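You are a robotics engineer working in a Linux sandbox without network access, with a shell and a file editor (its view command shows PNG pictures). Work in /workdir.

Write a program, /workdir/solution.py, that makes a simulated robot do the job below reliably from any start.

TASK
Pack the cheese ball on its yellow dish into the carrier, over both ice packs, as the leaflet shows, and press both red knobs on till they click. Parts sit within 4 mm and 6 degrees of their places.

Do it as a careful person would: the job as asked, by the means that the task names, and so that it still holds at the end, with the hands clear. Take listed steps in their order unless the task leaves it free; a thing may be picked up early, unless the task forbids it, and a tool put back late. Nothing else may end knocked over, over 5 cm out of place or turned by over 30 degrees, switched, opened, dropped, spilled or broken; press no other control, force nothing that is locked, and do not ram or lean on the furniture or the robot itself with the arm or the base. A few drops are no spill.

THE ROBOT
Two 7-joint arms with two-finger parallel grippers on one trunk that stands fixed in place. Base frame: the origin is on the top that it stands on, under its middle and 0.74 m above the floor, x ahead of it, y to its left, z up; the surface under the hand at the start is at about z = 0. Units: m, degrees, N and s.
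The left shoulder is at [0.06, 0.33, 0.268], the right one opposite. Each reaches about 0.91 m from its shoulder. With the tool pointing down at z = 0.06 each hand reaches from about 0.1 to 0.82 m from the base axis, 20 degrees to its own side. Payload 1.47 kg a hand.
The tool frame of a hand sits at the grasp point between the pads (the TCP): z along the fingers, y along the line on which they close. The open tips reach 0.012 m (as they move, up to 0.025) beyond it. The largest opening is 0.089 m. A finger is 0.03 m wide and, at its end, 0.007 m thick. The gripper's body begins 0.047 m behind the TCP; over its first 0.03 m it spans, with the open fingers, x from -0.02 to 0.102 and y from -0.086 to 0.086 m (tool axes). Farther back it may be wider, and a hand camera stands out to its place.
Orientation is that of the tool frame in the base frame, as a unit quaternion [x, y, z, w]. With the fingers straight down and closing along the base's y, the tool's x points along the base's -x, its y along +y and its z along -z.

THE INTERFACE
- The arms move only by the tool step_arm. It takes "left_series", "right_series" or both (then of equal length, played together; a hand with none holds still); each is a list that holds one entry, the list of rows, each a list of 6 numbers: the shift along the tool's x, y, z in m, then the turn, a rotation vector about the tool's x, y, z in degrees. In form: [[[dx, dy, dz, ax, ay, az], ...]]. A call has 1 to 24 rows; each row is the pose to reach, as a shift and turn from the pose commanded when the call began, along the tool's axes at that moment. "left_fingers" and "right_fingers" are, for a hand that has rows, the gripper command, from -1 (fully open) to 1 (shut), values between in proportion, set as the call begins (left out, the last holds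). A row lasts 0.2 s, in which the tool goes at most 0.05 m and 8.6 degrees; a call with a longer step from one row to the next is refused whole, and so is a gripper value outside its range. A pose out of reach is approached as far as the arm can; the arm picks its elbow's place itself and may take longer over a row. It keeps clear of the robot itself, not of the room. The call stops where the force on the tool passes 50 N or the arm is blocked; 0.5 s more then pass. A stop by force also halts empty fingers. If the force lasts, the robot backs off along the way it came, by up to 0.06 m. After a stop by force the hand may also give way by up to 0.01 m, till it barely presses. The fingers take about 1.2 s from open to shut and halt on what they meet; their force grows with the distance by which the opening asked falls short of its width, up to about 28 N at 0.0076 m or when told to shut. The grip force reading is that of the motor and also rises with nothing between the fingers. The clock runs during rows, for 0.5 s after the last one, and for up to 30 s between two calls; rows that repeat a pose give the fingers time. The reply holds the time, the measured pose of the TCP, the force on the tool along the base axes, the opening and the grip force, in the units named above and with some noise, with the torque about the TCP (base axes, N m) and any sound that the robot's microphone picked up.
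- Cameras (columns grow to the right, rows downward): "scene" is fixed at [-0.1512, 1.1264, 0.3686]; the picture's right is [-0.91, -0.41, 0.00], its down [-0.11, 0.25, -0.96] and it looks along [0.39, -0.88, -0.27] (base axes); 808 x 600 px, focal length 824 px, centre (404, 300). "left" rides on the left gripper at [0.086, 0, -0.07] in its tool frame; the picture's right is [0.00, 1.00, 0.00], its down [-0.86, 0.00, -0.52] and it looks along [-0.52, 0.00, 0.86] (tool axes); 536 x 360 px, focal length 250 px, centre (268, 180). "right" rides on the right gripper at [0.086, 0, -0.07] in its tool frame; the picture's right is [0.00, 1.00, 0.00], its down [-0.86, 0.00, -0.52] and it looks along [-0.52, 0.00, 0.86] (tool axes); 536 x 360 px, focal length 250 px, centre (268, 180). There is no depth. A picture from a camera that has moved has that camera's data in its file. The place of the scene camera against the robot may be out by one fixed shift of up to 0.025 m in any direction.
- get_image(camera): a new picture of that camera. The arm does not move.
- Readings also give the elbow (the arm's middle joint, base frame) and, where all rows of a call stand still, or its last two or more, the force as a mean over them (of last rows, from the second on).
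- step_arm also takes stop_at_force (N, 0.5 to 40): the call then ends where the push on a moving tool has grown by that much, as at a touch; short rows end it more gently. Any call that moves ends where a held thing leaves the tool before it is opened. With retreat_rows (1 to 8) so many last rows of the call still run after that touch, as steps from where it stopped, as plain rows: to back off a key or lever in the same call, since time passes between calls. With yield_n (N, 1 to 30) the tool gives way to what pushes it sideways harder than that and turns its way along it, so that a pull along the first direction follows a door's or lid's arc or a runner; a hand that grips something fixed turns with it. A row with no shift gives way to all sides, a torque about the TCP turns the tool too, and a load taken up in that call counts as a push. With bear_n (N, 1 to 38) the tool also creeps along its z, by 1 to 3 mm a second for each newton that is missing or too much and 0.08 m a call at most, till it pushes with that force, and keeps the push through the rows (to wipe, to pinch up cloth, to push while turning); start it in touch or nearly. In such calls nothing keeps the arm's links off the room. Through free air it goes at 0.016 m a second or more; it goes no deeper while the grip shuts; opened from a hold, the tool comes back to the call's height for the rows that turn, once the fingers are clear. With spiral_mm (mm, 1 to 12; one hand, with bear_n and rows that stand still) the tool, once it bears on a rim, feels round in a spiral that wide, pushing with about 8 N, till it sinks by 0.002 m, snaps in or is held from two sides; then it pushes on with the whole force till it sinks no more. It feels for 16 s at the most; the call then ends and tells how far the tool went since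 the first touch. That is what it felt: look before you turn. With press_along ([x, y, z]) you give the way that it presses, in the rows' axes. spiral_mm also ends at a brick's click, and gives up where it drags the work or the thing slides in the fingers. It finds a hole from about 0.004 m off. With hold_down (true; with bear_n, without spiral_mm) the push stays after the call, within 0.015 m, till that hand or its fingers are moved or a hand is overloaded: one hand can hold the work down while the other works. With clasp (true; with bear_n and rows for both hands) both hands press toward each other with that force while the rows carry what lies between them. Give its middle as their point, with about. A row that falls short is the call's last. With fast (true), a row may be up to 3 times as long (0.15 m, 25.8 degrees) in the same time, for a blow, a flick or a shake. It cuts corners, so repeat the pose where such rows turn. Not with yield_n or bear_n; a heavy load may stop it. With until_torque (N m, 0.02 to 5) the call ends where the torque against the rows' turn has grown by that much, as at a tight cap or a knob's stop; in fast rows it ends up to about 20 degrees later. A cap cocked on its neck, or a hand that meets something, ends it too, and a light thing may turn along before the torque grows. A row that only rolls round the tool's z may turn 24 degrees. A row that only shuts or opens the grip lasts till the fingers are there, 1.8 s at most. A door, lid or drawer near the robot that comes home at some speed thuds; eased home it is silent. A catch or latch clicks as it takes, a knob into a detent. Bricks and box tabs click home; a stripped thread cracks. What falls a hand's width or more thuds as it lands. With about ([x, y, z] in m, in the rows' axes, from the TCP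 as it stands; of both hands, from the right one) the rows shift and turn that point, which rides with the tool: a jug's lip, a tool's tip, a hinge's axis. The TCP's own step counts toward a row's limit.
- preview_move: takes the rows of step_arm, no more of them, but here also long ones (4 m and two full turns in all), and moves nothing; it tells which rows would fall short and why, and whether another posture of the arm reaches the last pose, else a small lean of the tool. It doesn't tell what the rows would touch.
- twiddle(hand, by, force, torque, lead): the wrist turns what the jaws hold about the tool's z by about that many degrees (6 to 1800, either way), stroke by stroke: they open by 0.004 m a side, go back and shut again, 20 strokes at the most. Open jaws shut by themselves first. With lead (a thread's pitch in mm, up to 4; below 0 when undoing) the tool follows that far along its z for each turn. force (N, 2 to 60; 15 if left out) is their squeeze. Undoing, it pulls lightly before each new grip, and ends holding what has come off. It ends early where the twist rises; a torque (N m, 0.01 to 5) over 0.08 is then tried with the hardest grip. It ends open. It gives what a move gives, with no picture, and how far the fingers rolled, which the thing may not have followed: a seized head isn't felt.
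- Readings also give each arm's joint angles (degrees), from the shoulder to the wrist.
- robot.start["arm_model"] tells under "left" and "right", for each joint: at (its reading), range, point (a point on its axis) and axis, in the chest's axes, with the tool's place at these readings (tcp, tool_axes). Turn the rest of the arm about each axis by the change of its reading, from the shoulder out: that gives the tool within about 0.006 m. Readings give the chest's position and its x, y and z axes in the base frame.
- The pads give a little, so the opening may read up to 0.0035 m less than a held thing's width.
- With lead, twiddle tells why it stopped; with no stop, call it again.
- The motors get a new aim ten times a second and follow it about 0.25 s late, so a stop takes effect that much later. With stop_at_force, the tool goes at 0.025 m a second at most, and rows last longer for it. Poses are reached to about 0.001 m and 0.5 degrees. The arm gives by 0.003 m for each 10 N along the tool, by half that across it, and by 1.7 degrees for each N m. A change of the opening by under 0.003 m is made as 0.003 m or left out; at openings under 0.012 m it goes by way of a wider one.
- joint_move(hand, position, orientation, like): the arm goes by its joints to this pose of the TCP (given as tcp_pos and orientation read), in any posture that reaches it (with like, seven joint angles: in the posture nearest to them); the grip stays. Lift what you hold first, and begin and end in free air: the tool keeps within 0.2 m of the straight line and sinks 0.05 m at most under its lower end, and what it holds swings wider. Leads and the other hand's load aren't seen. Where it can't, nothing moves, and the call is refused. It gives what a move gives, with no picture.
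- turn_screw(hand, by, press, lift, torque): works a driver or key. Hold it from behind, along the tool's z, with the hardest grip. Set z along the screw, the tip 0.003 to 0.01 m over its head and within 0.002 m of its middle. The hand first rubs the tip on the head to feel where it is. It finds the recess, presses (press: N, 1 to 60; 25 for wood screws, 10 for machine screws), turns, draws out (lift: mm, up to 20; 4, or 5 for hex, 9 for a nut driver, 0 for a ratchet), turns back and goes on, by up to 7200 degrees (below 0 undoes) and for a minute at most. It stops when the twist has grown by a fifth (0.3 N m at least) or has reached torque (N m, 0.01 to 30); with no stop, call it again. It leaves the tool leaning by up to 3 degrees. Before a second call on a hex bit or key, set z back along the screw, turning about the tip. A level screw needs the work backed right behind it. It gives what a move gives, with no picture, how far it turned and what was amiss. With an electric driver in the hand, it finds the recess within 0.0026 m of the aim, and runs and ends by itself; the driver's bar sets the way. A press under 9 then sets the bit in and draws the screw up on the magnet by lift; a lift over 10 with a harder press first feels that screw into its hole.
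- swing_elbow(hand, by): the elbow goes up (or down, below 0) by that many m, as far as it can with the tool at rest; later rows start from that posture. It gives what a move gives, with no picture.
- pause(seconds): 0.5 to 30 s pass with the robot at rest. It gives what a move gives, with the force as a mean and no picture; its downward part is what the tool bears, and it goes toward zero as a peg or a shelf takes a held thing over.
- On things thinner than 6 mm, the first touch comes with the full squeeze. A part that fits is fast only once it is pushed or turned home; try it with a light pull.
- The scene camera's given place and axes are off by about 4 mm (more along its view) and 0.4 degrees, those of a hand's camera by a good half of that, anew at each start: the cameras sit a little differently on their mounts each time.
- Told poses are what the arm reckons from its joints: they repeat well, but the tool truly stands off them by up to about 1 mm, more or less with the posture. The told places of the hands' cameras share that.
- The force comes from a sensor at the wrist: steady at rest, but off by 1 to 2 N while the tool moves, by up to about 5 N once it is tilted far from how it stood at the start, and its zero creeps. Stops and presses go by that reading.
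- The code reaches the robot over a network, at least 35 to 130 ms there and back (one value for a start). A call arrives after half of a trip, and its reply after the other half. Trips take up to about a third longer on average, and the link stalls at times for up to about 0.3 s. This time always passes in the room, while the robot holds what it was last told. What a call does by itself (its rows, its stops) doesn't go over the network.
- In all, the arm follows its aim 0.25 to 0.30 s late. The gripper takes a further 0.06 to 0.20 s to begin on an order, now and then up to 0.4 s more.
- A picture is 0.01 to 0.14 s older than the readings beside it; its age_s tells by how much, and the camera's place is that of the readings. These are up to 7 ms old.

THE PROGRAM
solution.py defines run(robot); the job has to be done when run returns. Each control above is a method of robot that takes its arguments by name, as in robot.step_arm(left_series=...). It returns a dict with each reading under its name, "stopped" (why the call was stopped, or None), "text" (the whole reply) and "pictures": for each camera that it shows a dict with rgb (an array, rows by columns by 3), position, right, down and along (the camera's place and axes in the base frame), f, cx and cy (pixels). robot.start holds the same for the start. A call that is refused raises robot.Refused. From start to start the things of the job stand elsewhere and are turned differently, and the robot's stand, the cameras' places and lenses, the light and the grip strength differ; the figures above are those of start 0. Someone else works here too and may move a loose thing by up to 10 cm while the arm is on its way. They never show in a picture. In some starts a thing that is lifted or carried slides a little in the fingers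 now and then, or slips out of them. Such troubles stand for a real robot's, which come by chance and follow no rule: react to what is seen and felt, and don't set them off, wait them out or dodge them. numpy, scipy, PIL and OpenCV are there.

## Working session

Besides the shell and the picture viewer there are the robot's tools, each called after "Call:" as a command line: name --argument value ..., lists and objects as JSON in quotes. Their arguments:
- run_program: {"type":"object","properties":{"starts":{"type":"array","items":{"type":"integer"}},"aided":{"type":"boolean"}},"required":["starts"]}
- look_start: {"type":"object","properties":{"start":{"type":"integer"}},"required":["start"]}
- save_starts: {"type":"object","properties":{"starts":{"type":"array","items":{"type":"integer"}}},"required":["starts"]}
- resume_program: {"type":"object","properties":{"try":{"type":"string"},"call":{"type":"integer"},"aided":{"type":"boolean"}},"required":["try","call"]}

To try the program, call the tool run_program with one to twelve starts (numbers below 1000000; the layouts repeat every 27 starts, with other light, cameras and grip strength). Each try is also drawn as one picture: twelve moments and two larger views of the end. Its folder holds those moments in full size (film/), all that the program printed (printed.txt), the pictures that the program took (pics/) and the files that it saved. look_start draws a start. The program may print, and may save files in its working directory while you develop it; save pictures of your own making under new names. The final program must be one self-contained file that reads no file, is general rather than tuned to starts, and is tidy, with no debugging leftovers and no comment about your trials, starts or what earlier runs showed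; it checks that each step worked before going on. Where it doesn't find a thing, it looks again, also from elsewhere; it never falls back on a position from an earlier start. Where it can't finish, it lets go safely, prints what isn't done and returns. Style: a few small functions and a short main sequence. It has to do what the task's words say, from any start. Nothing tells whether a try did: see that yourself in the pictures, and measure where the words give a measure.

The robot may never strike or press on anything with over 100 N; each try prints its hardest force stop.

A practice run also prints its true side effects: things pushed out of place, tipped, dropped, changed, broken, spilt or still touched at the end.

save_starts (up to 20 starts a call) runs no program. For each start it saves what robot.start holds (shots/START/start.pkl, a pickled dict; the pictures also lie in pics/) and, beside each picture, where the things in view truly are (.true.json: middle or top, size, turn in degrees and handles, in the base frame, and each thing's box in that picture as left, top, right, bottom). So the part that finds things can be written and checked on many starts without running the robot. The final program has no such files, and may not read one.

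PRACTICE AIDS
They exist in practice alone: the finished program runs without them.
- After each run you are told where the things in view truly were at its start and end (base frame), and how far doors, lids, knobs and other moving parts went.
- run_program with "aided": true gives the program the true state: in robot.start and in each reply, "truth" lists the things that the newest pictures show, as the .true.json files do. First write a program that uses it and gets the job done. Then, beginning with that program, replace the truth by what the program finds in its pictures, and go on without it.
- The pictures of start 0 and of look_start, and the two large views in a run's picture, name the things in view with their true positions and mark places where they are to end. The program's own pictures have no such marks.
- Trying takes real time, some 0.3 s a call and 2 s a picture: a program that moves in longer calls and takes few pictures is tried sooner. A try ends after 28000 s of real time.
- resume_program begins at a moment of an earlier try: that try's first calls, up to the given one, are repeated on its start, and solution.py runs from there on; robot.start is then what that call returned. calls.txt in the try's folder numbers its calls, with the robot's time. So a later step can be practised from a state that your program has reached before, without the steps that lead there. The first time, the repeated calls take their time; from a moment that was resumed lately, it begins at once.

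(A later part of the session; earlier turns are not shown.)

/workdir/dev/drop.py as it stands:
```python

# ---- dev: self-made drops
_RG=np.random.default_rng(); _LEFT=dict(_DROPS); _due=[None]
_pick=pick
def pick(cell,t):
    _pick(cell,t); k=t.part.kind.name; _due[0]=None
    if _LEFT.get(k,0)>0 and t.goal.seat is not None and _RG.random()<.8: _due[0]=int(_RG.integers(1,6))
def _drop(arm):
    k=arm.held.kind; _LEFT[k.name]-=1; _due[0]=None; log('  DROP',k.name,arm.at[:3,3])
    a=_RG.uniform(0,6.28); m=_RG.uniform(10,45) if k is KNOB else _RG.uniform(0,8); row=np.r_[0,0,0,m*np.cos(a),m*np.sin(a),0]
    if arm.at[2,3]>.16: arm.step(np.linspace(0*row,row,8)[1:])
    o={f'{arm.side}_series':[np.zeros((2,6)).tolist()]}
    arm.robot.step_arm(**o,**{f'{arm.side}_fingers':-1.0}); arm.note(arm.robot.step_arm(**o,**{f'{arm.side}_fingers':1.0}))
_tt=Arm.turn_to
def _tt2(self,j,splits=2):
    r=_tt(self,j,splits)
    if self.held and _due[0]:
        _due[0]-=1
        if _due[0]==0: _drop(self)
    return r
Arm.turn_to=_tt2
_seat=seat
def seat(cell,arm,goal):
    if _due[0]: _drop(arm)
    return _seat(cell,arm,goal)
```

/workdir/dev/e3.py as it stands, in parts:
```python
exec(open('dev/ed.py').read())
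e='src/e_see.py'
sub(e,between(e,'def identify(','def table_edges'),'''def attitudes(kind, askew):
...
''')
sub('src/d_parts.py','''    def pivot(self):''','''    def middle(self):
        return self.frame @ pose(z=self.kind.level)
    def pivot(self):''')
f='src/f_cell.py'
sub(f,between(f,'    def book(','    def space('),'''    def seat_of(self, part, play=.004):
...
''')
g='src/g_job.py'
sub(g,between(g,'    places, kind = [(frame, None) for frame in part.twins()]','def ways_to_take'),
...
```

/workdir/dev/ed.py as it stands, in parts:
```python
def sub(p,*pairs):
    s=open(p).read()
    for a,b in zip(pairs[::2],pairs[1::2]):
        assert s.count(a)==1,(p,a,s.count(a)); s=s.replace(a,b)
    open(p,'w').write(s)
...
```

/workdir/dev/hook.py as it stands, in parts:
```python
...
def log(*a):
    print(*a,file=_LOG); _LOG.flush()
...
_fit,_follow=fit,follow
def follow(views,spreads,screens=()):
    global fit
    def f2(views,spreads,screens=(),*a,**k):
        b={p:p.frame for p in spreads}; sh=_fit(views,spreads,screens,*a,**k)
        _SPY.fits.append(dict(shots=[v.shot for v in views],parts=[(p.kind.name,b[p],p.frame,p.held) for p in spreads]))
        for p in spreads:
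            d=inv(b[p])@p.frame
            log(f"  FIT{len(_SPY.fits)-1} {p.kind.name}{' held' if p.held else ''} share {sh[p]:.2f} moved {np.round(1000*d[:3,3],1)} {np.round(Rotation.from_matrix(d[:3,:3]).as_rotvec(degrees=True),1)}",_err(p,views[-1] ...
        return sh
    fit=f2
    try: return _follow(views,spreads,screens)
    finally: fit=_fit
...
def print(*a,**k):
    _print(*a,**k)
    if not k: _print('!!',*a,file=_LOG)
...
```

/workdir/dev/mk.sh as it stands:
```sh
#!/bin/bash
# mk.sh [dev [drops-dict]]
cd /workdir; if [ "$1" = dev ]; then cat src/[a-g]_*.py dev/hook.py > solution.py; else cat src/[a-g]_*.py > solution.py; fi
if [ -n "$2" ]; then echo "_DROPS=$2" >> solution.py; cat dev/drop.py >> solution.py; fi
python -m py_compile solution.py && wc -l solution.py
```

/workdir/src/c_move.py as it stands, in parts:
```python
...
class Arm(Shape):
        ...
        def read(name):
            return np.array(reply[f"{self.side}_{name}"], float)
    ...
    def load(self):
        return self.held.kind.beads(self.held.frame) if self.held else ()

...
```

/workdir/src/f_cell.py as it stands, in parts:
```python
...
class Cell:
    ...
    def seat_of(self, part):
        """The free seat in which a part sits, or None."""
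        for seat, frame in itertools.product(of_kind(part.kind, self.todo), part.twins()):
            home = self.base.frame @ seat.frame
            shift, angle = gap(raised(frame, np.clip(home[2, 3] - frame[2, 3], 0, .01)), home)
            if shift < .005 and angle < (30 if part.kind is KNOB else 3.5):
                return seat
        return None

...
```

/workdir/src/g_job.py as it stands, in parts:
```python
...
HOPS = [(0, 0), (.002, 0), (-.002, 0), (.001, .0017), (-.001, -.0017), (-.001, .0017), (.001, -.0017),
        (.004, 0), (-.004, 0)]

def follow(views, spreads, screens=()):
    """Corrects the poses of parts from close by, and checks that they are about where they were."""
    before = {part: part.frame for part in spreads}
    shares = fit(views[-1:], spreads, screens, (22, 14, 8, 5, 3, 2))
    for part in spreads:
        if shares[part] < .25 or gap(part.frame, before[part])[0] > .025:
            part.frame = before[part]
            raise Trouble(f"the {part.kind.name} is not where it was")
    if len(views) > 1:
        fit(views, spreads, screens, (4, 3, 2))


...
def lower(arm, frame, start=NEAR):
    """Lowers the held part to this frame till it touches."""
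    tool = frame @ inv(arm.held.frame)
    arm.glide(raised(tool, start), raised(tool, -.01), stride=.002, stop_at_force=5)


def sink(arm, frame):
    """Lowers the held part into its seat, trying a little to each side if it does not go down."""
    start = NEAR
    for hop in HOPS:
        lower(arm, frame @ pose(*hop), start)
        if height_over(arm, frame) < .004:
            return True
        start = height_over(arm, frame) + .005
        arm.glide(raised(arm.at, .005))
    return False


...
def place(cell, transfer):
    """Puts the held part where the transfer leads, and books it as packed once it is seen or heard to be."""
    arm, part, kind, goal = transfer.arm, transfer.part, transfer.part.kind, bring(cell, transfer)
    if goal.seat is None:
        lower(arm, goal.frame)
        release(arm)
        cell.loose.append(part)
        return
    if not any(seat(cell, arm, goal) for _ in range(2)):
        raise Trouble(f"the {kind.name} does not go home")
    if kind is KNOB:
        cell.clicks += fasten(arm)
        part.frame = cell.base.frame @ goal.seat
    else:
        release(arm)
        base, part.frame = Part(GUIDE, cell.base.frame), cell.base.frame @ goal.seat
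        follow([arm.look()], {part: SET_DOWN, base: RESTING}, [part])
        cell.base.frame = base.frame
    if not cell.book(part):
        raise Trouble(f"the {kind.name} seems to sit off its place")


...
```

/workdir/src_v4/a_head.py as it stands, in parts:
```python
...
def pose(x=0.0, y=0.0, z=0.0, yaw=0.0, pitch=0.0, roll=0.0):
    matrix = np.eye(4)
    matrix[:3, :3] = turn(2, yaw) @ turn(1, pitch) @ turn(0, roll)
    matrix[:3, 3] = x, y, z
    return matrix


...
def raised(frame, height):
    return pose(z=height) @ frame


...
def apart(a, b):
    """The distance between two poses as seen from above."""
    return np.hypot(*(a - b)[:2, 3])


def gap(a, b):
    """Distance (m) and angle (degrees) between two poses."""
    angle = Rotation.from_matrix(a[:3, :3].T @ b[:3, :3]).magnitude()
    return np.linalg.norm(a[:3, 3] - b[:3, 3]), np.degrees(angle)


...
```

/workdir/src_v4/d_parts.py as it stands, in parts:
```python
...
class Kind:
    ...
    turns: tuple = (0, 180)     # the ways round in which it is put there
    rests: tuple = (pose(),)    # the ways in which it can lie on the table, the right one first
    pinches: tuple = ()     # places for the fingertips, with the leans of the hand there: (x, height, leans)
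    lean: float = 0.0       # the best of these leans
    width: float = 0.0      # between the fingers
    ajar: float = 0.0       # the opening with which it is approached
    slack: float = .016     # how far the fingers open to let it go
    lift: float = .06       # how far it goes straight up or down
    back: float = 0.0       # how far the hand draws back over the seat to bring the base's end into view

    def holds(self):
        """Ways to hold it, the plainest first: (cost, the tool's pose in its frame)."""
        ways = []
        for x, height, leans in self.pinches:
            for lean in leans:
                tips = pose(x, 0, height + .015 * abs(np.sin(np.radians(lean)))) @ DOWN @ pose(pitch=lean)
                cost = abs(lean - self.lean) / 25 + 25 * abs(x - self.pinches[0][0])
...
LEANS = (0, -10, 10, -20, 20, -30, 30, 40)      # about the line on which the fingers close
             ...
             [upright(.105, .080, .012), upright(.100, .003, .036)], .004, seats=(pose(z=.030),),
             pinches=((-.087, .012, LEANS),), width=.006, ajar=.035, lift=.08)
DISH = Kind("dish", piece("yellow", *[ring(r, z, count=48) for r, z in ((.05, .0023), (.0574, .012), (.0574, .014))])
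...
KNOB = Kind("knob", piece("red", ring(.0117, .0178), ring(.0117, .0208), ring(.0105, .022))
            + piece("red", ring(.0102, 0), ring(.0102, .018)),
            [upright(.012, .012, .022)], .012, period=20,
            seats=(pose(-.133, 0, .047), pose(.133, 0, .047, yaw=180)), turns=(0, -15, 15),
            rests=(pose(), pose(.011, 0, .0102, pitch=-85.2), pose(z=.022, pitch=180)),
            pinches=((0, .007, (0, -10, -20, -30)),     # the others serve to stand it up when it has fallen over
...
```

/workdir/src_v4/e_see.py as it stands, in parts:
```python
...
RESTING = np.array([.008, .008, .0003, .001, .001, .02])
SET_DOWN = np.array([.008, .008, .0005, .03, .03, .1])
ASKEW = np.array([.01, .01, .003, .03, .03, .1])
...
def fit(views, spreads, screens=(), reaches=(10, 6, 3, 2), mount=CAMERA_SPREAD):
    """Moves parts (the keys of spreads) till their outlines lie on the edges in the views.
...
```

```bash
cd /workdir; cat dev/ed.py; python - <<'E'
import sys; sys.path.insert(0,'dev')
from ed import *
sub('src/e_see.py','SET_DOWN = np.array([.008, .008, .0005, .03, .03, .1])','SET_DOWN = np.array([.003, .003, .003, .02, .03, .03])')
sub('src/g_job.py','def follow(views, spreads, screens=()):','def follow(views, spreads, screens=(), reaches=(22, 14, 8, 5, 3, 2)):')
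sub('src/g_job.py','shares = fit(views[-1:], spreads, screens, (22, 14, 8, 5, 3, 2))','shares = fit(views[-1:], spreads, screens, reaches)')
sub('src/g_job.py','{part: SET_DOWN, base: RESTING}, [part])','{part: SET_DOWN, base: RESTING}, [part], (8, 5, 3, 2))')
sub('src/f_cell.py','''            shift, angle = gap(raised(frame, np.clip(home[2, 3] - frame[2, 3], 0, .01)), home)
            if shift < .005 and angle < (30 if part.kind is KNOB else 3.5):
''','''            if (apart(frame, home) < .005 and -.015 < (frame - home)[2, 3] < .0037
                    and gap(frame, home)[1] < (30 if part.kind is KNOB else 3.5)):
''')
sub('src/d_parts.py','''    back: float = 0.0  ''','''    shy: float = 0.0        # how far it is aimed toward the held end, where a catch on the rim can be felt
    back: float = 0.0  ''')
sub('src/d_parts.py','''pinches=((-.087, .012, LEANS),), width=.006, ajar=.035, lift=.08)''','''pinches=((-.087, .012, LEANS),), width=.006, ajar=.035, lift=.08, shy=.0013)''')
sub('src/g_job.py','''    for hop in HOPS:
        lower(arm, frame @ pose(*hop), start)''','''    for x, y in HOPS:
        lower(arm, frame @ pose(x - arm.held.kind.shy, y), start)''')
sub('dev/hook.py','def follow(views,spreads,screens=()):','def follow(views,spreads,screens=(),*aa):')
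sub('dev/hook.py','try: return _follow(views,spreads,screens)','try: return _follow(views,spreads,screens,*aa)')
E
grep -n "missed" -B14 -A3 runs/022_start227/log.txt | cut -c1-220; grep -n "REFUSED" -B3 runs/022_start225/log.txt | cut -c1-330
```

```text
def sub(p,*pairs):
    s=open(p).read()
    for a,b in zip(pairs[::2],pairs[1::2]):
        assert s.count(a)==1,(p,a,s.count(a)); s=s.replace(a,b)
    open(p,'w').write(s)
def between(p,a,b):
    s=open(p).read(); i=s.index(a); return s[i:s.index(b,i)] if b else s[i:]
164-154 225.8 step r [0.4178, -0.2852, 0.5847] F [-0.3, -0.3, 0.0] M [0.03, -0.05, 0.01] w 0.0353 0.0 {'right_fingers': 0.213} 
165-155 227.8 join r [0.4413, -0.4209, 0.4089] q [18, -8, -31, 94, 2, 102, 6] 1.7 de 2 F [-0.4, 0.2, 0.4]  
166-156 229.6 join r [0.338, -0.469, 0.2319] q [-36, -23, 6, 137, 5, 76, 10] 1.1 de 2 F [0.3, 0.0, 0.1]  
167-157 234.2 step r [0.338, -0.4687, 0.1347] F [-0.3, -0.1, 0.1] M [0.01, -0.04, 0.01] w 0.0353 0.2 {'stop_at_force': 8} 
168-159 get_image right shot 37
169-  FIT21 dish share 0.67 moved [-0.8 -3.8 -0. ] [-0. -0.  0.] err [-3.1  4.1 -0. ] yaw -77.8 tilt 0.0/0
170-160 237.4 step r [0.3404, -0.4665, 0.0848] F [0.2, -0.5, 0.3] M [0.06, 0.03, 0.0] w 0.0353 0.0  
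171-162 get_image right shot 38
172-  FIT22 dish share 0.73 moved [-0.3 -0.  -0. ] [-0. -0.  0.] err [-2.9  3.9 -0. ] yaw -77.8 tilt 0.0/0
173-  FIT23 dish share 0.68 moved [ 0.5 -0.1 -0. ] [-0. -0.  0.] err [-3.2  4.3 -0.1] yaw -77.8 tilt 0.0/0
174-163 240.8 step r [0.3411, -0.4667, 0.0542] F [-0.1, 0.2, 0.2] M [-0.04, -0.01, 0.02] w 0.0353 0.3 {'stop_at_force': 8} 
175-164 242.4 step r [0.342, -0.4669, 0.0552] F [0.1, 0.3, 0.0] M [-0.05, 0.01, 0.02] w 0.0 21.3 {'right_fingers': 1.0} 
176-165 244.0 step r [0.342, -0.4669, 0.0551] F [0.1, -0.1, 0.1] M [0.0, 0.01, 0.01] w 0.0347 0.1 {'right_fingers': 0.213} 
177-166 246.4 step r [0.341, -0.4665, 0.1347] F [0.6, -0.1, -0.4] M [0.02, 0.1, 0.02] w 0.0347 0.1  
178:!! Trying again: the fingers missed the dish.
179-167 247.5 join r [0.3413, -0.4662, 0.2102] q [-33, -22, 5, 140, 4, 72, 11] 0.9 de 2 F [0.0, -0.1, -0.2]  
180-168 249.4 join r [0.4501, -0.4257, 0.3905] q [24, -7, -38, 95, 2, 100, 6] 0.2 de 0 F [0.1, -0.5, 0.2]  
181-169 251.4 join r [0.4171, -0.2856, 0.5844] q [78, 7, -76, 50, -2, 128, 1] 4.2 de 5 F [-0.2, -0.1, -0.6]  
68-64 100.0 step r [0.4178, -0.2858, 0.5848] F [0.4, -0.1, -0.2] M [0.01, 0.05, -0.01] w 0.0744 0.0 {'right_fingers': -0.685} 
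69-65 101.8 join r [0.4863, -0.0866, 0.4595] q [63, 12, -36, 67, -1, 104, -1] 2.2 de 1 F [0.6, 0.2, 0.6]  
70-66 103.2 join r [0.4172, 0.1066, 0.2979] q [52, 17, -2, 84, 0, 79, -4] 0.8 de 1 F [0.2, 0.4, -0.4]  
71:67 joint_move REFUSED it found no way there; nothing moved {'hand': 'right', 'position': [0.2077898882816887, 0.37024252837228694, 0.21041016272809732], 'like': [55.274692307882646, 54.395606089424234, 48.972990499089576, 53.93479869841164, -40.59595220156734, 75.24116914601717, 15.0], 'orientation': [0.7715946048013923, 0.63
72-68 104.5 join r [0.3119, 0.2607, 0.2368] q [54, 36, 23, 68, -20, 77, 5] 0.3 de 1 F [0.6, -0.1, 0.3]  
73:69 joint_move REFUSED it found no way there; nothing moved {'hand': 'right', 'position': [0.2077898882816887, 0.37024252837228694, 0.21041016272809732], 'like': [55.274692307882646, 54.395606089424234, 48.972990499089576, 53.93479869841164, -40.59595220156734, 75.24116914601717, 15.0], 'orientation': [0.7715946048013923, 0.63
74-70 105.7 join r [0.254, 0.3219, 0.2179] q [56, 45, 34, 61, -29, 76, 9] 1.7 de 3 F [0.2, 0.2, 0.4]  
75:71 joint_move REFUSED it found no way there; nothing moved {'hand': 'right', 'position': [0.2077898882816887, 0.37024252837228694, 0.21041016272809732], 'like': [55.274692307882646, 54.395606089424234, 48.972990499089576, 53.93479869841164, -40.59595220156734, 75.24116914601717, 15.0], 'orientation': [0.7715946048013923, 0.63
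```

```bash
cd /workdir; bash dev/mk.sh dev; cat runs/0{13,14,16,17,20,22}_start*/log.txt | grep -o "^!! Trying again: .*" | cut -c1-70 | sort | uniq -c | sort -rn | head -30; ls -d runs/0{13,14,16,17,20,22}_start* | wc -l; grep -c "slipped" runs/0{13,14,16,17,20,22}_start*/log.txt | grep -v ":0" | tr '\n' ' ' | sed 's/runs\///g;s/\/log.txt//g'; grep -n "slipped" -B5 runs/020_start218/log.txt | cut -c1-200 | head -20
```

```text
1519 solution.py
     22 !! Trying again: the ice pack slipped out of the fingers.
     18 !! Trying again: the ice pack cannot be brought to its place.
     17 !! Trying again: the knob does not go home.
     16 !! Trying again: the left arm refused a move: it found no way there; n
     16 !! Trying again: the knob cannot be brought to its place.
     15 !! Trying again: the shelf cannot be brought to its place.
     15 !! Trying again: the dome is nowhere to be seen.
     14 !! Trying again: the right arm refused a move: it found no way there; 
     14 !! Trying again: the knob slipped out of the fingers.
     13 !! Trying again: the ice pack is nowhere to be seen.
     11 !! Trying again: the dish slipped out of the fingers.
     11 !! Trying again: the dish does not go home.
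     10 !! Trying again: the shelf slipped out of the fingers.
      7 !! Trying again: the base is not where it was.
      5 !! Trying again: the shelf sits off its place.
      5 !! Trying again: the dome slipped out of the fingers.
      4 !! Trying again: the shelf is not where it was.
      3 !! Trying again: the knob is not where it was.
      3 !! Trying again: the dome is not where it was.
      2 !! Trying again: the knob is nowhere to be seen.
      2 !! Trying again: the dish is not where it was.
      1 !! Trying again: there is no free way for the right arm.
      1 !! Trying again: the shelf sits 6 mm and 2 degrees off its place.
      1 !! Trying again: the right arm was stopped (right hand): the held thin
      1 !! Trying again: the right arm was stopped (right hand): the force on 
      1 !! Trying again: the knob sits 4 mm and 0 degrees off its place.
      1 !! Trying again: the ice pack sits off its place.
      1 !! Trying again: the ice pack is not where it was.
      1 !! Trying again: the fingers missed the dish.
      1 !! Trying again: the dome does not go home.
58
013_start114:2 013_start117:2 013_start120:3 013_start121:3 014_start114:1 014_start117:1 016_start1:6 016_start10:9 016_start15:2 016_start19:6 016_start3:8 016_start8:7 017_start205:1 017_start210:1 020_start218:3 022_start216:2 022_start224:5 29-31 get_image right shot 6
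30-32 47.2 step r [0.0571, 0.1483, 0.0908] F [0.1, 0.0, -1.7] M [0.0, 0.01, 0.0] w 0.0533 27.5  
31-33 48.5 join r [0.0573, 0.1484, 0.2095] q [60, 3, 31, 117, -2, 61, 148] 4.8 de 1 F [0.1, 0.0, -1.9]  
32-34 51.1 join r [0.3013, -0.04, 0.2154] q [48, -17, 2, 136, 1, 60, 54] 19.3 de 27 F [1.2, -0.5, -0.2]  ['heard: thud', 'stopped (right hand): the held thing left the tool; the commanded pose is now 
33-35 53.0 step r [0.2996, -0.0373, 0.2153] F [0.0, 0.1, 0.1] M [-0.01, -0.01, -0.01] w 0.0585 0.1 {'right_fingers': -0.303} 
34:!! Trying again: the ice pack slipped out of the fingers.
--
180-178 318.6 step l [0.2414, -0.0045, 0.0309] F [-0.1, -0.5, -0.1] M [0.07, -0.01, 0.01] w 0.0747 0.1 {'stop_at_force': 8} 
181-179 320.3 step l [0.2414, -0.0044, 0.0311] F [-0.3, 0.1, 0.9] M [0.02, 0.14, -0.01] w 0.0544 27.1 {'left_fingers': 1.0} 
182-181 get_image left shot 33
183-182 323.5 step l [0.2411, -0.005, 0.0736] F [0.4, -0.2, -0.1] M [0.04, 0.06, 0.0] w 0.0252 1.5  ['stopped in row 7 (left hand): the held thing left the tool; the commanded pose is now the measured
184-183 325.5 step l [0.241, -0.0052, 0.0733] F [0.2, -0.2, 0.0] M [0.05, 0.03, 0.0] w 0.0577 0.1 {'left_fingers': -0.303} 
185:!! Trying again: the ice pack slipped out of the fingers.
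--
346-334 get_image right shot 65
347-335 556.9 step r [0.2349, -0.5139, 0.1351] F [0.3, 0.1, -4.8] M [-0.34, 0.05, 0.01] w 0.0059 28.5  
348-336 558.1 join r [0.2344, -0.5142, 0.2326] q [-50, -38, -2, 148, 5, 78, 38] 0.5 de 2 F [0.3, 0.2, -4.7]  
349-337 559.7 join r [0.3427, -0.406, 0.2387] q [-20, -29, 1, 141, 5, 76, 31] 7.6 de 16 F [-0.8, 0.8, -1.4]  ['heard: thud', 'stopped (right hand): the held thing left the tool; the commanded pose is 
350-338 561.2 step r [0.3407, -0.4085, 0.2379] F [0.1, 0.1, -0.2] M [0.0, 0.02, 0.01] w 0.0218 0.1 {'right_fingers': 0.506} 
351:!! Trying again: the dish slipped out of the fingers.
```

Call:
run_program --starts '[224,220,229,230,231,232,233,234,235,236,237,238]' --aided true

```text
start 224: the program ran to its end; ended at 590 s after 377 calls; force stops 0; side effects: none; picture: runs/023_start224/film.png
truly, at the start (base frame, m): carrier base middle [0.409, -0.052, 0.031], turned -87.0 degrees; ice pack middle [0.159, 0.028, 0.011], turned 163.0 degrees; ice pack middle [0.189, 0.176, 0.011], turned -96.0 degrees; carrier shelf middle [0.419, -0.396, 0.018], turned -91.0 degrees; carrier dome middle [0.471, 0.309, 0.068], turned -177.0 degrees; locking knob middle [0.442, -0.567, 0.011], turned 120.0 degrees; locking knob middle [0.256, -0.241, 0.011], turned -53.0 degrees; leaflet middle [0.643, -0.094, 0.133], turned -90.0 degrees
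truly, at the end (base frame, m): carrier base middle [0.409, -0.054, 0.031], turned -87.0 degrees; ice pack middle [0.37, -0.056, 0.016], turned 93.0 degrees; ice pack middle [0.449, -0.052, 0.016], turned -87.0 degrees; carrier shelf middle [0.41, -0.054, 0.048], turned 94.0 degrees; cheese ball dish middle [0.41, -0.053, 0.081], turned 93.0 degrees; carrier dome middle [0.409, -0.054, 0.11], turned -87.0 degrees; locking knob middle [0.402, 0.079, 0.058], turned -167.0 degrees; locking knob middle [0.417, -0.187, 0.058], turned 139.0 degrees; microwave time dial middle [0.291, 0.632, 0.327], turned to 0.0 degrees (shut 0.0, open 330.0)
truly, parts that move: microwave time dial turns from 0 (shut) to 330 (open) degrees: 0 at the start, 0 to 0 on the way, 0 at the end; microwave start button slides from 0 (shut) to 2 (open) mm: -0 at the start, -0 to -0 on the way, -0 at the end; microwave stop button slides from 0 (shut) to 2 (open) mm: -0 at the start, -0 to -0 on the way, -0 at the end
Trying again: the fingers missed the dish.
The carrier is packed; both knobs have clicked.

start 220: the program ran to its end; ended at 511 s after 335 calls; force stops 0; side effects: none; picture: runs/023_start220/film.png
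truly, at the start (base frame, m): carrier base middle [0.255, 0.059, 0.031], turned 32.0 degrees; ice pack middle [0.231, 0.302, 0.011], turned 137.0 degrees; ice pack middle [0.223, 0.482, 0.011], turned -7.0 degrees; carrier shelf middle [0.407, -0.233, 0.018], turned 94.0 degrees; cheese ball dish middle [0.184, -0.178, 0.047], turned -11.0 degrees; carrier dome middle [0.489, 0.48, 0.068], turned 84.0 degrees; locking knob middle [0.212, -0.339, 0.011], turned -138.0 degrees; locking knob middle [0.396, -0.446, 0.011], turned -117.0 degrees; leaflet middle [0.636, 0.096, 0.133], turned -90.0 degrees
truly, at the end (base frame, m): carrier base middle [0.254, 0.059, 0.031], turned 32.0 degrees; ice pack middle [0.275, 0.025, 0.016], turned -148.0 degrees; ice pack middle [0.234, 0.092, 0.016], turned 32.0 degrees; carrier shelf middle [0.255, 0.058, 0.048], turned 32.0 degrees; cheese ball dish middle [0.257, 0.059, 0.081], turned 32.0 degrees; carrier dome middle [0.255, 0.058, 0.11], turned -148.0 degrees; locking knob middle [0.367, 0.129, 0.058], turned -167.0 degrees; locking knob middle [0.141, -0.012, 0.058], turned -5.0 degrees
truly, parts that move: microwave time dial turns from 0 (shut) to 330 (open) degrees: 0 at the start, 0 to 0 on the way, 0 at the end
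The carrier is packed; both knobs have clicked.

start 229: the program ran to its end; ended at 580 s after 381 calls; force stops 0; side effects: none; picture: runs/023_start229/film.png
truly, at the start (base frame, m): carrier base middle [0.325, -0.144, 0.031], turned 1.0 degrees; ice pack middle [0.268, 0.117, 0.011], turned -93.0 degrees; ice pack middle [0.144, 0.158, 0.011], turned 47.0 degrees; carrier shelf middle [0.452, -0.513, 0.018], turned 102.0 degrees; cheese ball dish middle [0.205, -0.368, 0.047], turned 92.0 degrees; carrier dome middle [0.424, 0.273, 0.068], turned -80.0 degrees; locking knob middle [0.197, -0.533, 0.011], turned -90.0 degrees; locking knob middle [0.148, -0.485, 0.011], turned -57.0 degrees; leaflet middle [0.623, -0.12, 0.133], turned -92.0 degrees
truly, at the end (base frame, m): carrier base middle [0.326, -0.145, 0.031], turned 1.0 degrees; ice pack middle [0.326, -0.105, 0.016], turned 1.0 degrees; carrier shelf middle [0.327, -0.145, 0.048], turned 1.0 degrees; cheese ball dish middle [0.326, -0.144, 0.081], turned 1.0 degrees; carrier dome middle [0.326, -0.145, 0.11], turned 1.0 degrees; locking knob middle [0.459, -0.142, 0.058], turned -50.0 degrees; locking knob middle [0.193, -0.147, 0.058], turned 170.0 degrees
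truly, parts that move: microwave start button slides from 0 (shut) to 2 (open) mm: -0 at the start, -0 to -0 on the way, -0 at the end; microwave stop button slides from 0 (shut) to 2 (open) mm: -0 at the start, -0 to -0 on the way, -0 at the end
Trying again: the ice pack is not where it was.
The carrier is packed; both knobs have clicked.

start 230: the program ran to its end; ended at 653 s after 410 calls; force stops 0; side effects: none; picture: runs/023_start230/film.png
truly, at the start (base frame, m): carrier base middle [0.396, -0.125, 0.031], turned -84.0 degrees; ice pack middle [0.122, -0.066, 0.011], turned -120.0 degrees; ice pack middle [0.252, 0.209, 0.011], turned -2.0 degrees; carrier shelf middle [0.59, -0.48, 0.018], turned -75.0 degrees; cheese ball dish middle [0.198, -0.308, 0.047], turned 72.0 degrees; carrier dome middle [0.436, 0.256, 0.068], turned -90.0 degrees; locking knob middle [0.403, -0.4, 0.011], turned 72.0 degrees; leaflet middle [0.65, -0.109, 0.133], turned -90.0 degrees
truly, at the end (base frame, m): carrier base middle [0.395, -0.124, 0.031], turned -84.0 degrees; ice pack middle [0.435, -0.121, 0.016], turned 96.0 degrees; ice pack middle [0.357, -0.128, 0.016], turned 96.0 degrees; carrier shelf middle [0.396, -0.123, 0.048], turned 96.0 degrees; cheese ball dish middle [0.396, -0.124, 0.081], turned 96.0 degrees; carrier dome middle [0.395, -0.125, 0.11], turned -84.0 degrees; locking knob middle [0.409, -0.256, 0.058], turned -32.0 degrees; locking knob middle [0.382, 0.008, 0.058], turned -151.0 degrees
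Trying again: the ice pack is not where it was.
The carrier is packed; both knobs have clicked.

start 231: the program ran to its end; ended at 486 s after 328 calls; force stops 0; side effects: none; picture: runs/023_start231/film.png
truly, at the start (base frame, m): carrier base middle [0.376, -0.109, 0.031], turned -92.0 degrees; ice pack middle [0.175, 0.117, 0.011], turned 172.0 degrees; ice pack middle [0.209, 0.279, 0.011], turned -31.0 degrees; carrier shelf middle [0.39, -0.484, 0.018], turned -43.0 degrees; cheese ball dish middle [0.182, -0.18, 0.047], turned 164.0 degrees; carrier dome middle [0.426, 0.263, 0.068], turned -88.0 degrees; locking knob middle [0.101, -0.53, 0.011], turned -122.0 degrees; locking knob middle [0.347, -0.3, 0.011], turned -36.0 degrees; leaflet middle [0.642, -0.124, 0.133], turned -91.0 degrees
truly, at the end (base frame, m): carrier base middle [0.376, -0.107, 0.031], turned -93.0 degrees; ice pack middle [0.416, -0.11, 0.016], turned 87.0 degrees; carrier shelf middle [0.376, -0.108, 0.048], turned -92.0 degrees; cheese ball dish middle [0.376, -0.108, 0.081], turned -93.0 degrees; carrier dome middle [0.377, -0.109, 0.11], turned -92.0 degrees; locking knob middle [0.382, 0.026, 0.058], turned 6.0 degrees; locking knob middle [0.37, -0.24, 0.058], turned -30.0 degrees
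The carrier is packed; both knobs have clicked.

start 232: the program ran to its end; ended at 623 s after 386 calls; force stops 0; side effects: none; picture: runs/023_start232/film.png
truly, at the start (base frame, m): carrier base middle [0.367, 0.048, 0.031], turned -92.0 degrees; ice pack middle [0.225, 0.225, 0.011], turned 84.0 degrees; ice pack middle [0.16, 0.507, 0.011], turned 61.0 degrees; carrier shelf middle [0.508, -0.25, 0.018], turned 20.0 degrees; cheese ball dish middle [0.248, -0.381, 0.047], turned -79.0 degrees; carrier dome middle [0.389, 0.381, 0.068], turned -86.0 degrees; locking knob middle [0.291, -0.267, 0.011], turned 166.0 degrees; locking knob middle [0.282, -0.149, 0.011], turned -79.0 degrees; leaflet middle [0.635, 0.108, 0.133], turned -87.0 degrees
truly, at the end (base frame, m): carrier base middle [0.368, 0.049, 0.031], turned -92.0 degrees; ice pack middle [0.408, 0.047, 0.016], turned 88.0 degrees; ice pack middle [0.328, 0.049, 0.016], turned -92.0 degrees; carrier shelf middle [0.367, 0.05, 0.048], turned -92.0 degrees; cheese ball dish middle [0.368, 0.05, 0.081], turned -93.0 degrees; carrier dome middle [0.367, 0.05, 0.11], turned -93.0 degrees; locking knob middle [0.362, -0.084, 0.058], turned 33.0 degrees; locking knob middle [0.373, 0.182, 0.058], turned 49.0 degrees
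truly, parts that move: microwave time dial turns from 0 (shut) to 330 (open) degrees: 0 at the start, 0 to 0 on the way, 0 at the end
Trying again: the shelf is not where it was.
The carrier is packed; both knobs have clicked.

start 233: the program ran to its end; ended at 601 s after 375 calls; force stops 0; side effects: none; picture: runs/023_start233/film.png
truly, at the start (base frame, m): carrier base middle [0.394, 0.016, 0.031], turned -84.0 degrees; ice pack middle [0.226, 0.118, 0.011], turned 96.0 degrees; ice pack middle [0.226, 0.383, 0.011], turned -45.0 degrees; carrier shelf middle [0.255, -0.411, 0.018], turned -114.0 degrees; cheese ball dish middle [0.14, -0.068, 0.047], turned -67.0 degrees; carrier dome middle [0.572, 0.345, 0.068], turned -177.0 degrees; locking knob middle [0.256, -0.212, 0.011], turned 102.0 degrees; locking knob middle [0.352, -0.215, 0.011], turned -60.0 degrees; leaflet middle [0.625, -0.042, 0.133], turned -86.0 degrees
truly, at the end (base frame, m): carrier base middle [0.394, 0.015, 0.031], turned -84.0 degrees; ice pack middle [0.434, 0.019, 0.016], turned 96.0 degrees; ice pack middle [0.355, 0.012, 0.016], turned 96.0 degrees; carrier shelf middle [0.394, 0.014, 0.048], turned 97.0 degrees; cheese ball dish middle [0.394, 0.014, 0.081], turned -83.0 degrees; carrier dome middle [0.395, 0.016, 0.11], turned -84.0 degrees; locking knob middle [0.409, -0.117, 0.058], turned -2.0 degrees; locking knob middle [0.38, 0.147, 0.058], turned 36.0 degrees
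truly, parts that move: microwave time dial turns from 0 (shut) to 330 (open) degrees: 0 at the start, 0 to 0 on the way, 0 at the end
Trying again: the dish slipped out of the fingers.
The carrier is packed; both knobs have clicked.

start 234: the program ran to its end; ended at 484 s after 326 calls; force stops 0; side effects: none; picture: runs/023_start234/film.png
truly, at the start (base frame, m): carrier base middle [0.409, -0.094, 0.031], turned -80.0 degrees; ice pack middle [0.199, -0.026, 0.011], turned 141.0 degrees; ice pack middle [0.074, 0.143, 0.011], turned -5.0 degrees; carrier shelf middle [0.413, -0.434, 0.018], turned -169.0 degrees; carrier dome middle [0.413, 0.293, 0.068], turned -87.0 degrees; locking knob middle [0.227, -0.18, 0.011], turned 172.0 degrees; locking knob middle [0.251, -0.246, 0.011], turned -136.0 degrees; leaflet middle [0.636, -0.104, 0.133], turned -90.0 degrees
truly, at the end (base frame, m): carrier base middle [0.409, -0.093, 0.031], turned -80.0 degrees; ice pack middle [0.449, -0.087, 0.016], turned 100.0 degrees; carrier shelf middle [0.409, -0.092, 0.048], turned 100.0 degrees; cheese ball dish middle [0.41, -0.092, 0.081], turned -80.0 degrees; carrier dome middle [0.41, -0.094, 0.11], turned -80.0 degrees; locking knob middle [0.387, 0.038, 0.058], turned -29.0 degrees; locking knob middle [0.432, -0.224, 0.058], turned 79.0 degrees
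The carrier is packed; both knobs have clicked.

start 235: the program ran to its end; ended at 1980 s after 1178 calls; force stops 0; side effects: none; picture: runs/023_start235/film.png
truly, at the start (base frame, m): carrier base middle [0.409, -0.089, 0.031], turned -84.0 degrees; ice pack middle [0.241, 0.122, 0.011], turned -83.0 degrees; ice pack middle [0.099, 0.169, 0.011], turned 46.0 degrees; carrier shelf middle [0.38, -0.442, 0.018], turned 173.0 degrees; cheese ball dish middle [0.137, -0.128, 0.047], turned 26.0 degrees; carrier dome middle [0.467, 0.301, 0.068], turned -164.0 degrees; locking knob middle [0.185, -0.327, 0.011], turned -77.0 degrees; locking knob middle [0.419, -0.571, 0.011], turned 27.0 degrees; leaflet middle [0.634, -0.125, 0.133], turned -91.0 degrees
truly, at the end (base frame, m): carrier base middle [0.41, -0.088, 0.031], turned -84.0 degrees; ice pack middle [0.45, -0.083, 0.016], turned 96.0 degrees; ice pack middle [0.37, -0.092, 0.016], turned 96.0 degrees; carrier shelf middle [0.41, -0.087, 0.048], turned -84.0 degrees; cheese ball dish middle [0.41, -0.088, 0.081], turned -84.0 degrees; carrier dome middle [0.41, -0.088, 0.11], turned 96.0 degrees; locking knob middle [0.395, 0.045, 0.058], turned -20.0 degrees; locking knob middle [0.464, -0.224, 0.011], turned -173.0 degrees
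Trying again: the shelf slipped out of the fingers.
Trying again: the dish slipped out of the fingers.
Trying again: the knob slipped out of the fingers.
Trying again: the knob cannot be brought to its place.
Trying again: the knob cannot be brought to its place.
Trying again: the knob cannot be brought to its place.
Trying again: the knob cannot be brought to its place.
Trying again: the knob cannot be brought to its place.
Trying again: the knob cannot be brought to its place.
Trying again: the knob cannot be brought to its place.
Trying again: the knob cannot be brought to its place.
Trying again: the knob cannot be brought to its place.
Trying again: the knob cannot be brought to its place.
Trying again: the knob cannot be brought to its place.
Trying again: the knob cannot be brought to its place.
Trying again: the knob cannot be brought to its place.
Trying again: the knob cannot be brought to its place.
Giving up: the knob could not be packed. Not packed: knob.

start 236: the program ran to its end; ended at 548 s after 368 calls; force stops 0; side effects: none; picture: runs/023_start236/film.png
truly, at the start (base frame, m): carrier base middle [0.402, -0.002, 0.031], turned -91.0 degrees; ice pack middle [0.131, 0.113, 0.011], turned 84.0 degrees; ice pack middle [0.171, 0.317, 0.011], turned -73.0 degrees; carrier shelf middle [0.468, -0.429, 0.018], turned -165.0 degrees; cheese ball dish middle [0.193, -0.07, 0.047], turned 16.0 degrees; carrier dome middle [0.393, 0.356, 0.068], turned 108.0 degrees; locking knob middle [0.221, -0.447, 0.011], turned 90.0 degrees; locking knob middle [0.126, -0.227, 0.011], turned 123.0 degrees; leaflet middle [0.605, -0.05, 0.133], turned -89.0 degrees
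truly, at the end (base frame, m): carrier base middle [0.402, -0.001, 0.031], turned -90.0 degrees; ice pack middle [0.441, -0.002, 0.016], turned 89.0 degrees; carrier shelf middle [0.403, -0.002, 0.048], turned 89.0 degrees; cheese ball dish middle [0.401, -0.002, 0.081], turned 90.0 degrees; carrier dome middle [0.402, -0.001, 0.11], turned 89.0 degrees; locking knob middle [0.403, 0.132, 0.058], turned -160.0 degrees; locking knob middle [0.4, -0.134, 0.058], turned -27.0 degrees
truly, parts that move: microwave time dial turns from 0 (shut) to 330 (open) degrees: 0 at the start, 0 to 0 on the way, 0 at the end
Trying again: the dish is not where it was.
The carrier is packed; both knobs have clicked.

start 237: the program ran to its end; ended at 1998 s after 1124 calls; force stops 0; side effects: none; picture: runs/023_start237/film.png
truly, at the start (base frame, m): carrier base middle [0.418, -0.205, 0.031], turned -92.0 degrees; ice pack middle [0.24, -0.235, 0.011], turned -66.0 degrees; ice pack middle [0.13, 0.146, 0.011], turned 75.0 degrees; carrier shelf middle [0.533, -0.571, 0.018], turned 1.0 degrees; cheese ball dish middle [0.301, -0.476, 0.047], turned 69.0 degrees; carrier dome middle [0.395, 0.193, 0.068], turned -92.0 degrees; locking knob middle [0.081, -0.504, 0.011], turned -48.0 degrees; locking knob middle [0.302, -0.64, 0.011], turned -12.0 degrees; leaflet middle [0.633, -0.19, 0.133], turned -91.0 degrees
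truly, at the end (base frame, m): carrier base middle [0.42, -0.205, 0.031], turned -92.0 degrees; ice pack middle [0.23, -0.228, 0.027], turned -32.0 degrees; ice pack middle [0.46, -0.206, 0.016], turned 88.0 degrees; carrier shelf middle [0.533, -0.571, 0.018], turned 1.0 degrees; cheese ball dish middle [0.301, -0.476, 0.047], turned 69.0 degrees; carrier dome middle [0.395, 0.193, 0.068], turned -92.0 degrees; locking knob middle [0.081, -0.504, 0.011], turned -48.0 degrees; locking knob middle [0.302, -0.64, 0.011], turned -12.0 degrees
truly, parts that move: microwave time dial turns from 0 (shut) to 330 (open) degrees: 0 at the start, 0 to 0 on the way, 0 at the end
Trying again: the ice pack slipped out of the fingers.
Trying again: the ice pack cannot be brought to its place.
Trying again: the ice pack cannot be brought to its place.
Trying again: the ice pack cannot be brought to its place.
Trying again: the ice pack cannot be brought to its place.
Trying again: the ice pack cannot be brought to its place.
Trying again: the ice pack is nowhere to be seen.
Trying again: the ice pack is nowhere to be seen.
Trying again: the ice pack is nowhere to be seen.
Trying again: the ice pack is not where it was.
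Trying again: the ice pack cannot be brought to its place.
Trying again: the ice pack cannot be brought to its place.
Trying again: the ice pack is nowhere to be seen.
Trying again: the ice pack cannot be brought to its place.
Trying again: the ice pack cannot be brought to its place.
Giving up: the ice pack could not be packed. Not packed: ice pack, shelf, dish, dome, knob, knob.

start 238: the program ran to its end; ended at 617 s after 383 calls; force stops 0; side effects: none; picture: runs/023_start238/film.png
truly, at the start (base frame, m): carrier base middle [0.31, 0.058, 0.031], turned -179.0 degrees; ice pack middle [0.203, 0.282, 0.011], turned 148.0 degrees; ice pack middle [0.156, 0.523, 0.011], turned 40.0 degrees; carrier shelf middle [0.447, -0.253, 0.018], turned -22.0 degrees; cheese ball dish middle [0.111, -0.15, 0.047], turned 105.0 degrees; carrier dome middle [0.473, 0.503, 0.068], turned 49.0 degrees; locking knob middle [0.234, -0.269, 0.011], turned 177.0 degrees; locking knob middle [0.317, -0.082, 0.011], turned 66.0 degrees; leaflet middle [0.602, 0.095, 0.133], turned -90.0 degrees
truly, at the end (base frame, m): carrier base middle [0.311, 0.057, 0.031], turned -179.0 degrees; ice pack middle [0.311, 0.097, 0.016], turned -179.0 degrees; ice pack middle [0.311, 0.017, 0.016], turned 1.0 degrees; carrier shelf middle [0.312, 0.058, 0.048], turned -179.0 degrees; cheese ball dish middle [0.31, 0.057, 0.081], turned 1.0 degrees; carrier dome middle [0.311, 0.057, 0.11], turned -179.0 degrees; locking knob middle [0.444, 0.059, 0.058], turned 153.0 degrees; locking knob middle [0.178, 0.055, 0.058], turned -34.0 degrees
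truly, parts that move: microwave time dial turns from 0 (shut) to 330 (open) degrees: 0 at the start, 0 to 0 on the way, 0 at the end; microwave start button slides from 0 (shut) to 2 (open) mm: -0 at the start, -0 to -0 on the way, -0 at the end; microwave stop button slides from 0 (shut) to 2 (open) mm: -0 at the start, -0 to -0 on the way, -0 at the end
Trying again: the shelf is not where it was.
The carrier is packed; both knobs have clicked.
```

```bash
cd /workdir; cat > dev/slips2.py <<'E'
import glob,re,pickle,numpy as np
KN={'ice pack':'ice pack','shelf':'carrier shelf','dish':'cheese ball dish','dome':'carrier dome','knob':'locking knob'}
for f in sorted(glob.glob('runs/0*_start*/log.txt')):
    if f[5:8]<'008': continue
    L=open(f).read().split('\n'); S=None
    for i,l in enumerate(L):
        m=re.match(r"!! Trying again: the (.*) slipped",l)
        if not m: continue
        S=S or pickle.load(open(f.replace('log.txt','shots.pkl'),'rb'))[0]
        p=re.match(r"(\d+) \S+ (\w+) . \[(.*?)\]",L[i-2])
        if not p: continue
        n=int(p.group(1)); pos=np.array([float(x) for x in p.group(3).split(',')])
        T={}
        for s in [s for s in S if s['n']>n][:4]:
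            for t in s['truth'] or ():
                if t['name']==KN[m.group(1)]: T[tuple(t['centre'])]=t
        if not T: print(f[5:17],m.group(1),'z',pos[2],'unseen'); continue
        t=min(T.values(),key=lambda t:np.linalg.norm(pos[:2]-t['centre'][:2]))
        print(f[5:17].split('/')[0],m.group(1),p.group(2),'z',round(pos[2],2),'real' if 'left the tool' in L[i-2] else 'inj','-> z',t['centre'][2],'tilt',t.get('tilt'),'d',round(np.linalg.norm(pos[:2]-t['centre'][:2]),2))
E
python dev/slips2.py | grep -v " inj " ; python dev/slips2.py | grep " inj " | awk '{print $2,$(NF-4),$(NF-2)}' | sort | uniq -c | awk '{printf "%s; ",$0}' | tr -s ' '; grep -n "IDENT" runs/023_start23[57]/log.txt | cut -c1-200 | awk 'NR<7 || (NR>16 && NR<26)'
```

```text
016_start10 dome step z 0.19 real -> z 0.068 tilt 0 d 0.01
016_start19 ice pack join z 0.24 real -> z 0.043 tilt 21 d 0.03
016_start19 shelf step z 0.15 real -> z 0.06 tilt 0 d 0.08
017_start205 dish join z 0.24 real -> z 0.047 tilt 0 d 0.11
017_start210 ice pack join z 0.21 real -> z 0.011 tilt 0 d 0.01
020_start218 ice pack join z 0.22 real -> z 0.014 tilt 173 d 0.03
020_start218 ice pack step z 0.07 real -> z 0.014 tilt 174 d 0.05
020_start218 dish join z 0.24 real -> z 0.047 tilt 0 d 0.12
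022_start216 ice pack step z 0.09 real -> z 0.011 tilt 0 d 0.01
022_start216 ice pack step z 0.07 real -> z 0.011 tilt 0 d 0.01
022_start224 dish join z 0.23 real -> z 0.047 tilt 0 d 0.24
022_start224 dish step z 0.13 real -> z 0.047 tilt 0 d 0.09
022_start224 dish step z 0.17 real -> z 0.047 tilt 0 d 0.02
022_start224 dish step z 0.15 real -> z 0.047 tilt 0 d 0.03
022_start224 dish join z 0.23 real -> z 0.047 tilt 0 d 0.03
023_start233 dish step z 0.14 real -> z 0.047 tilt 0 d 0.04
023_start235 shelf step z 0.1 real -> z 0.018 tilt 0 d 0.09
023_start235 dish step z 0.12 real -> z 0.047 tilt 0 d 0.07
023_start235 knob join z 0.21 real -> z 0.011 tilt 0 d 0.06
023_start237 ice pack join z 0.21 real -> z 0.027 tilt 90 d 0.01
 1 dish 0.047 0; 1 dish 0.086 0; 1 dish 0.086 5; 1 dish 0.086 6; 2 dome 0.068 0; 1 dome 0.112 3; 1 dome 0.116 17; 4 ice 0.011 0; 1 ice 0.014 2; 1 ice 0.016 0; 1 ice 0.021 4; 2 ice 0.035 14; 4 ice 0.035 15; 1 ice 0.036 15; 1 ice 0.037 16; 1 ice 0.051 92; 1 knob 0.011 0; 1 knob 0.011 180; 2 knob 0.011 82; 1 knob 0.011 85; 4 knob 0.059 0; 2 knob 0.062 62; 1 knob 0.063 60; 1 knob 0.065 17; 1 shelf 0.018 0; 1 shelf 0.045 18; 2 shelf 0.052 5; 1 shelf 0.053 5; 1 shelf 0.054 3; 1 shelf 0.06 0; runs/023_start235/log.txt:164:  IDENT shelf [33, 34, 35] [([0.383, -0.444, 0.0], False, 'err [0.2 0.2 0.2] yaw 0.1 tilt 0.0/0')]
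runs/023_start235/log.txt:265:  IDENT dish [54, 55, 56] [([0.133, -0.13, -0.0], False, 'err [-0.   0.2 -0.2] yaw 0.2 tilt 0.0/0')]
runs/023_start235/log.txt:417:  IDENT knob [86, 87, 88] [([0.464, -0.224, 0.0], False, 'err [-0.5 -0.4  0. ] yaw 0.0 tilt 0.0/0')]
runs/023_start235/log.txt:432:  IDENT knob [89, 90] [([0.185, -0.328, -0.0], False, 'err [-0.3 -1.1 -0. ] yaw 0.0 tilt 0.0/0')]
runs/023_start235/log.txt:507:  IDENT knob [101, 102, 103] [([0.464, -0.224, -0.0], False, 'err [-0.2  0.3 -0. ] yaw 0.0 tilt 0.0/0')]
runs/023_start235/log.txt:547:  IDENT knob [108, 109, 110] [([0.464, -0.224, 0.0], False, 'err [-0.4 -0.1  0. ] yaw 0.0 tilt 0.0/0')]
runs/023_start235/log.txt:1077:  IDENT knob [205, 206, 207] [([0.463, -0.224, -0.0], False, 'err [-0.7  0.3 -0. ] yaw 0.0 tilt 0.0/0')]
runs/023_start235/log.txt:1126:  IDENT knob [214, 215, 216] [([0.464, -0.224, -0.0], False, 'err [-0.4  0.1 -0. ] yaw 0.0 tilt 0.0/0')]
runs/023_start237/log.txt:61:  IDENT ice pack [11, 12, 13] [([0.13, 0.147, 0.0], False, 'err [0.3 1.  0.1] yaw 0.0 tilt 0.0/0')]
runs/023_start237/log.txt:79:  IDENT ice pack [14, 15, 16] [([0.225, -0.237, 0.028], True, 'err [1.1 0.8 0.9] yaw -0.5 tilt 90.4/90')]
runs/023_start237/log.txt:116:  IDENT ice pack [21, 22, 23] [([0.131, 0.147, 0.0], False, 'err [0.6 0.9 0.1] yaw 0.1 tilt 0.0/0')]
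runs/023_start237/log.txt:134:  IDENT ice pack [24, 25, 26] [([0.24, -0.218, 0.022], True, 'err [ 3.9  1.2 -4.3] yaw -1.2 tilt 86.3/90')]
runs/023_start237/log.txt:170:  IDENT ice pack [31, 32, 33] [([0.13, 0.147, 0.0], False, 'err [0.5 1.  0.1] yaw 0.1 tilt 0.0/0')]
runs/023_start237/log.txt:188:  IDENT ice pack [34, 35, 36] [([0.236, -0.219, 0.027], True, 'err [ 0.2 -0.5 -0. ] yaw -0.1 tilt 90.7/90')]
runs/023_start237/log.txt:249:  IDENT ice pack [46, 47, 48] [([0.13, 0.147, 0.0], False, 'err [0.3 0.9 0.1] yaw 0.0 tilt 0.0/0')]
```

```bash
cd /workdir; cp -r src src_v5; grep -n "IDENT ice" runs/020_start218/log.txt | cut -c1-150; python - <<'E'
import pickle,cv2,numpy as np
def g(run,ids):
    S,F=pickle.load(open(f'runs/{run}/shots.pkl','rb'))
    return [cv2.resize(cv2.imdecode(S[i]['pic']['rgb'],1)[...,::-1],None,fx=.65,fy=.65,interpolation=cv2.INTER_AREA) for i in ids]
cv2.imwrite('/tmp/p.png',np.vstack([np.hstack(g('023_start237',(11,12,13))),np.hstack(g('023_start237',(14,15,16))),np.hstack(g('020_start218',(14,15,16)))]))
E
```

```text
64:  IDENT ice pack [11, 12, 13] [([0.198, 0.088, -0.0], False, 'err [-1.4  1.1 -0.1] yaw 0.2 tilt 0.0/0')]
82:  IDENT ice pack [14, 15, 16] [([0.291, -0.007, -0.0], False, 'err [ 0.3  2.2 -3.1] yaw -0.1 tilt 0.0/173')]
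161:  IDENT ice pack [28, 29, 30] [([0.292, -0.008, -0.0], False, 'err [ 0.8  0.9 -3. ] yaw -0.1 tilt 0.0/173')]
217:  IDENT ice pack [38, 39, 40] [([0.289, -0.01, 0.0], False, 'err [ 0.2  0.7 -3. ] yaw 0.1 tilt 0.0/174')]
```

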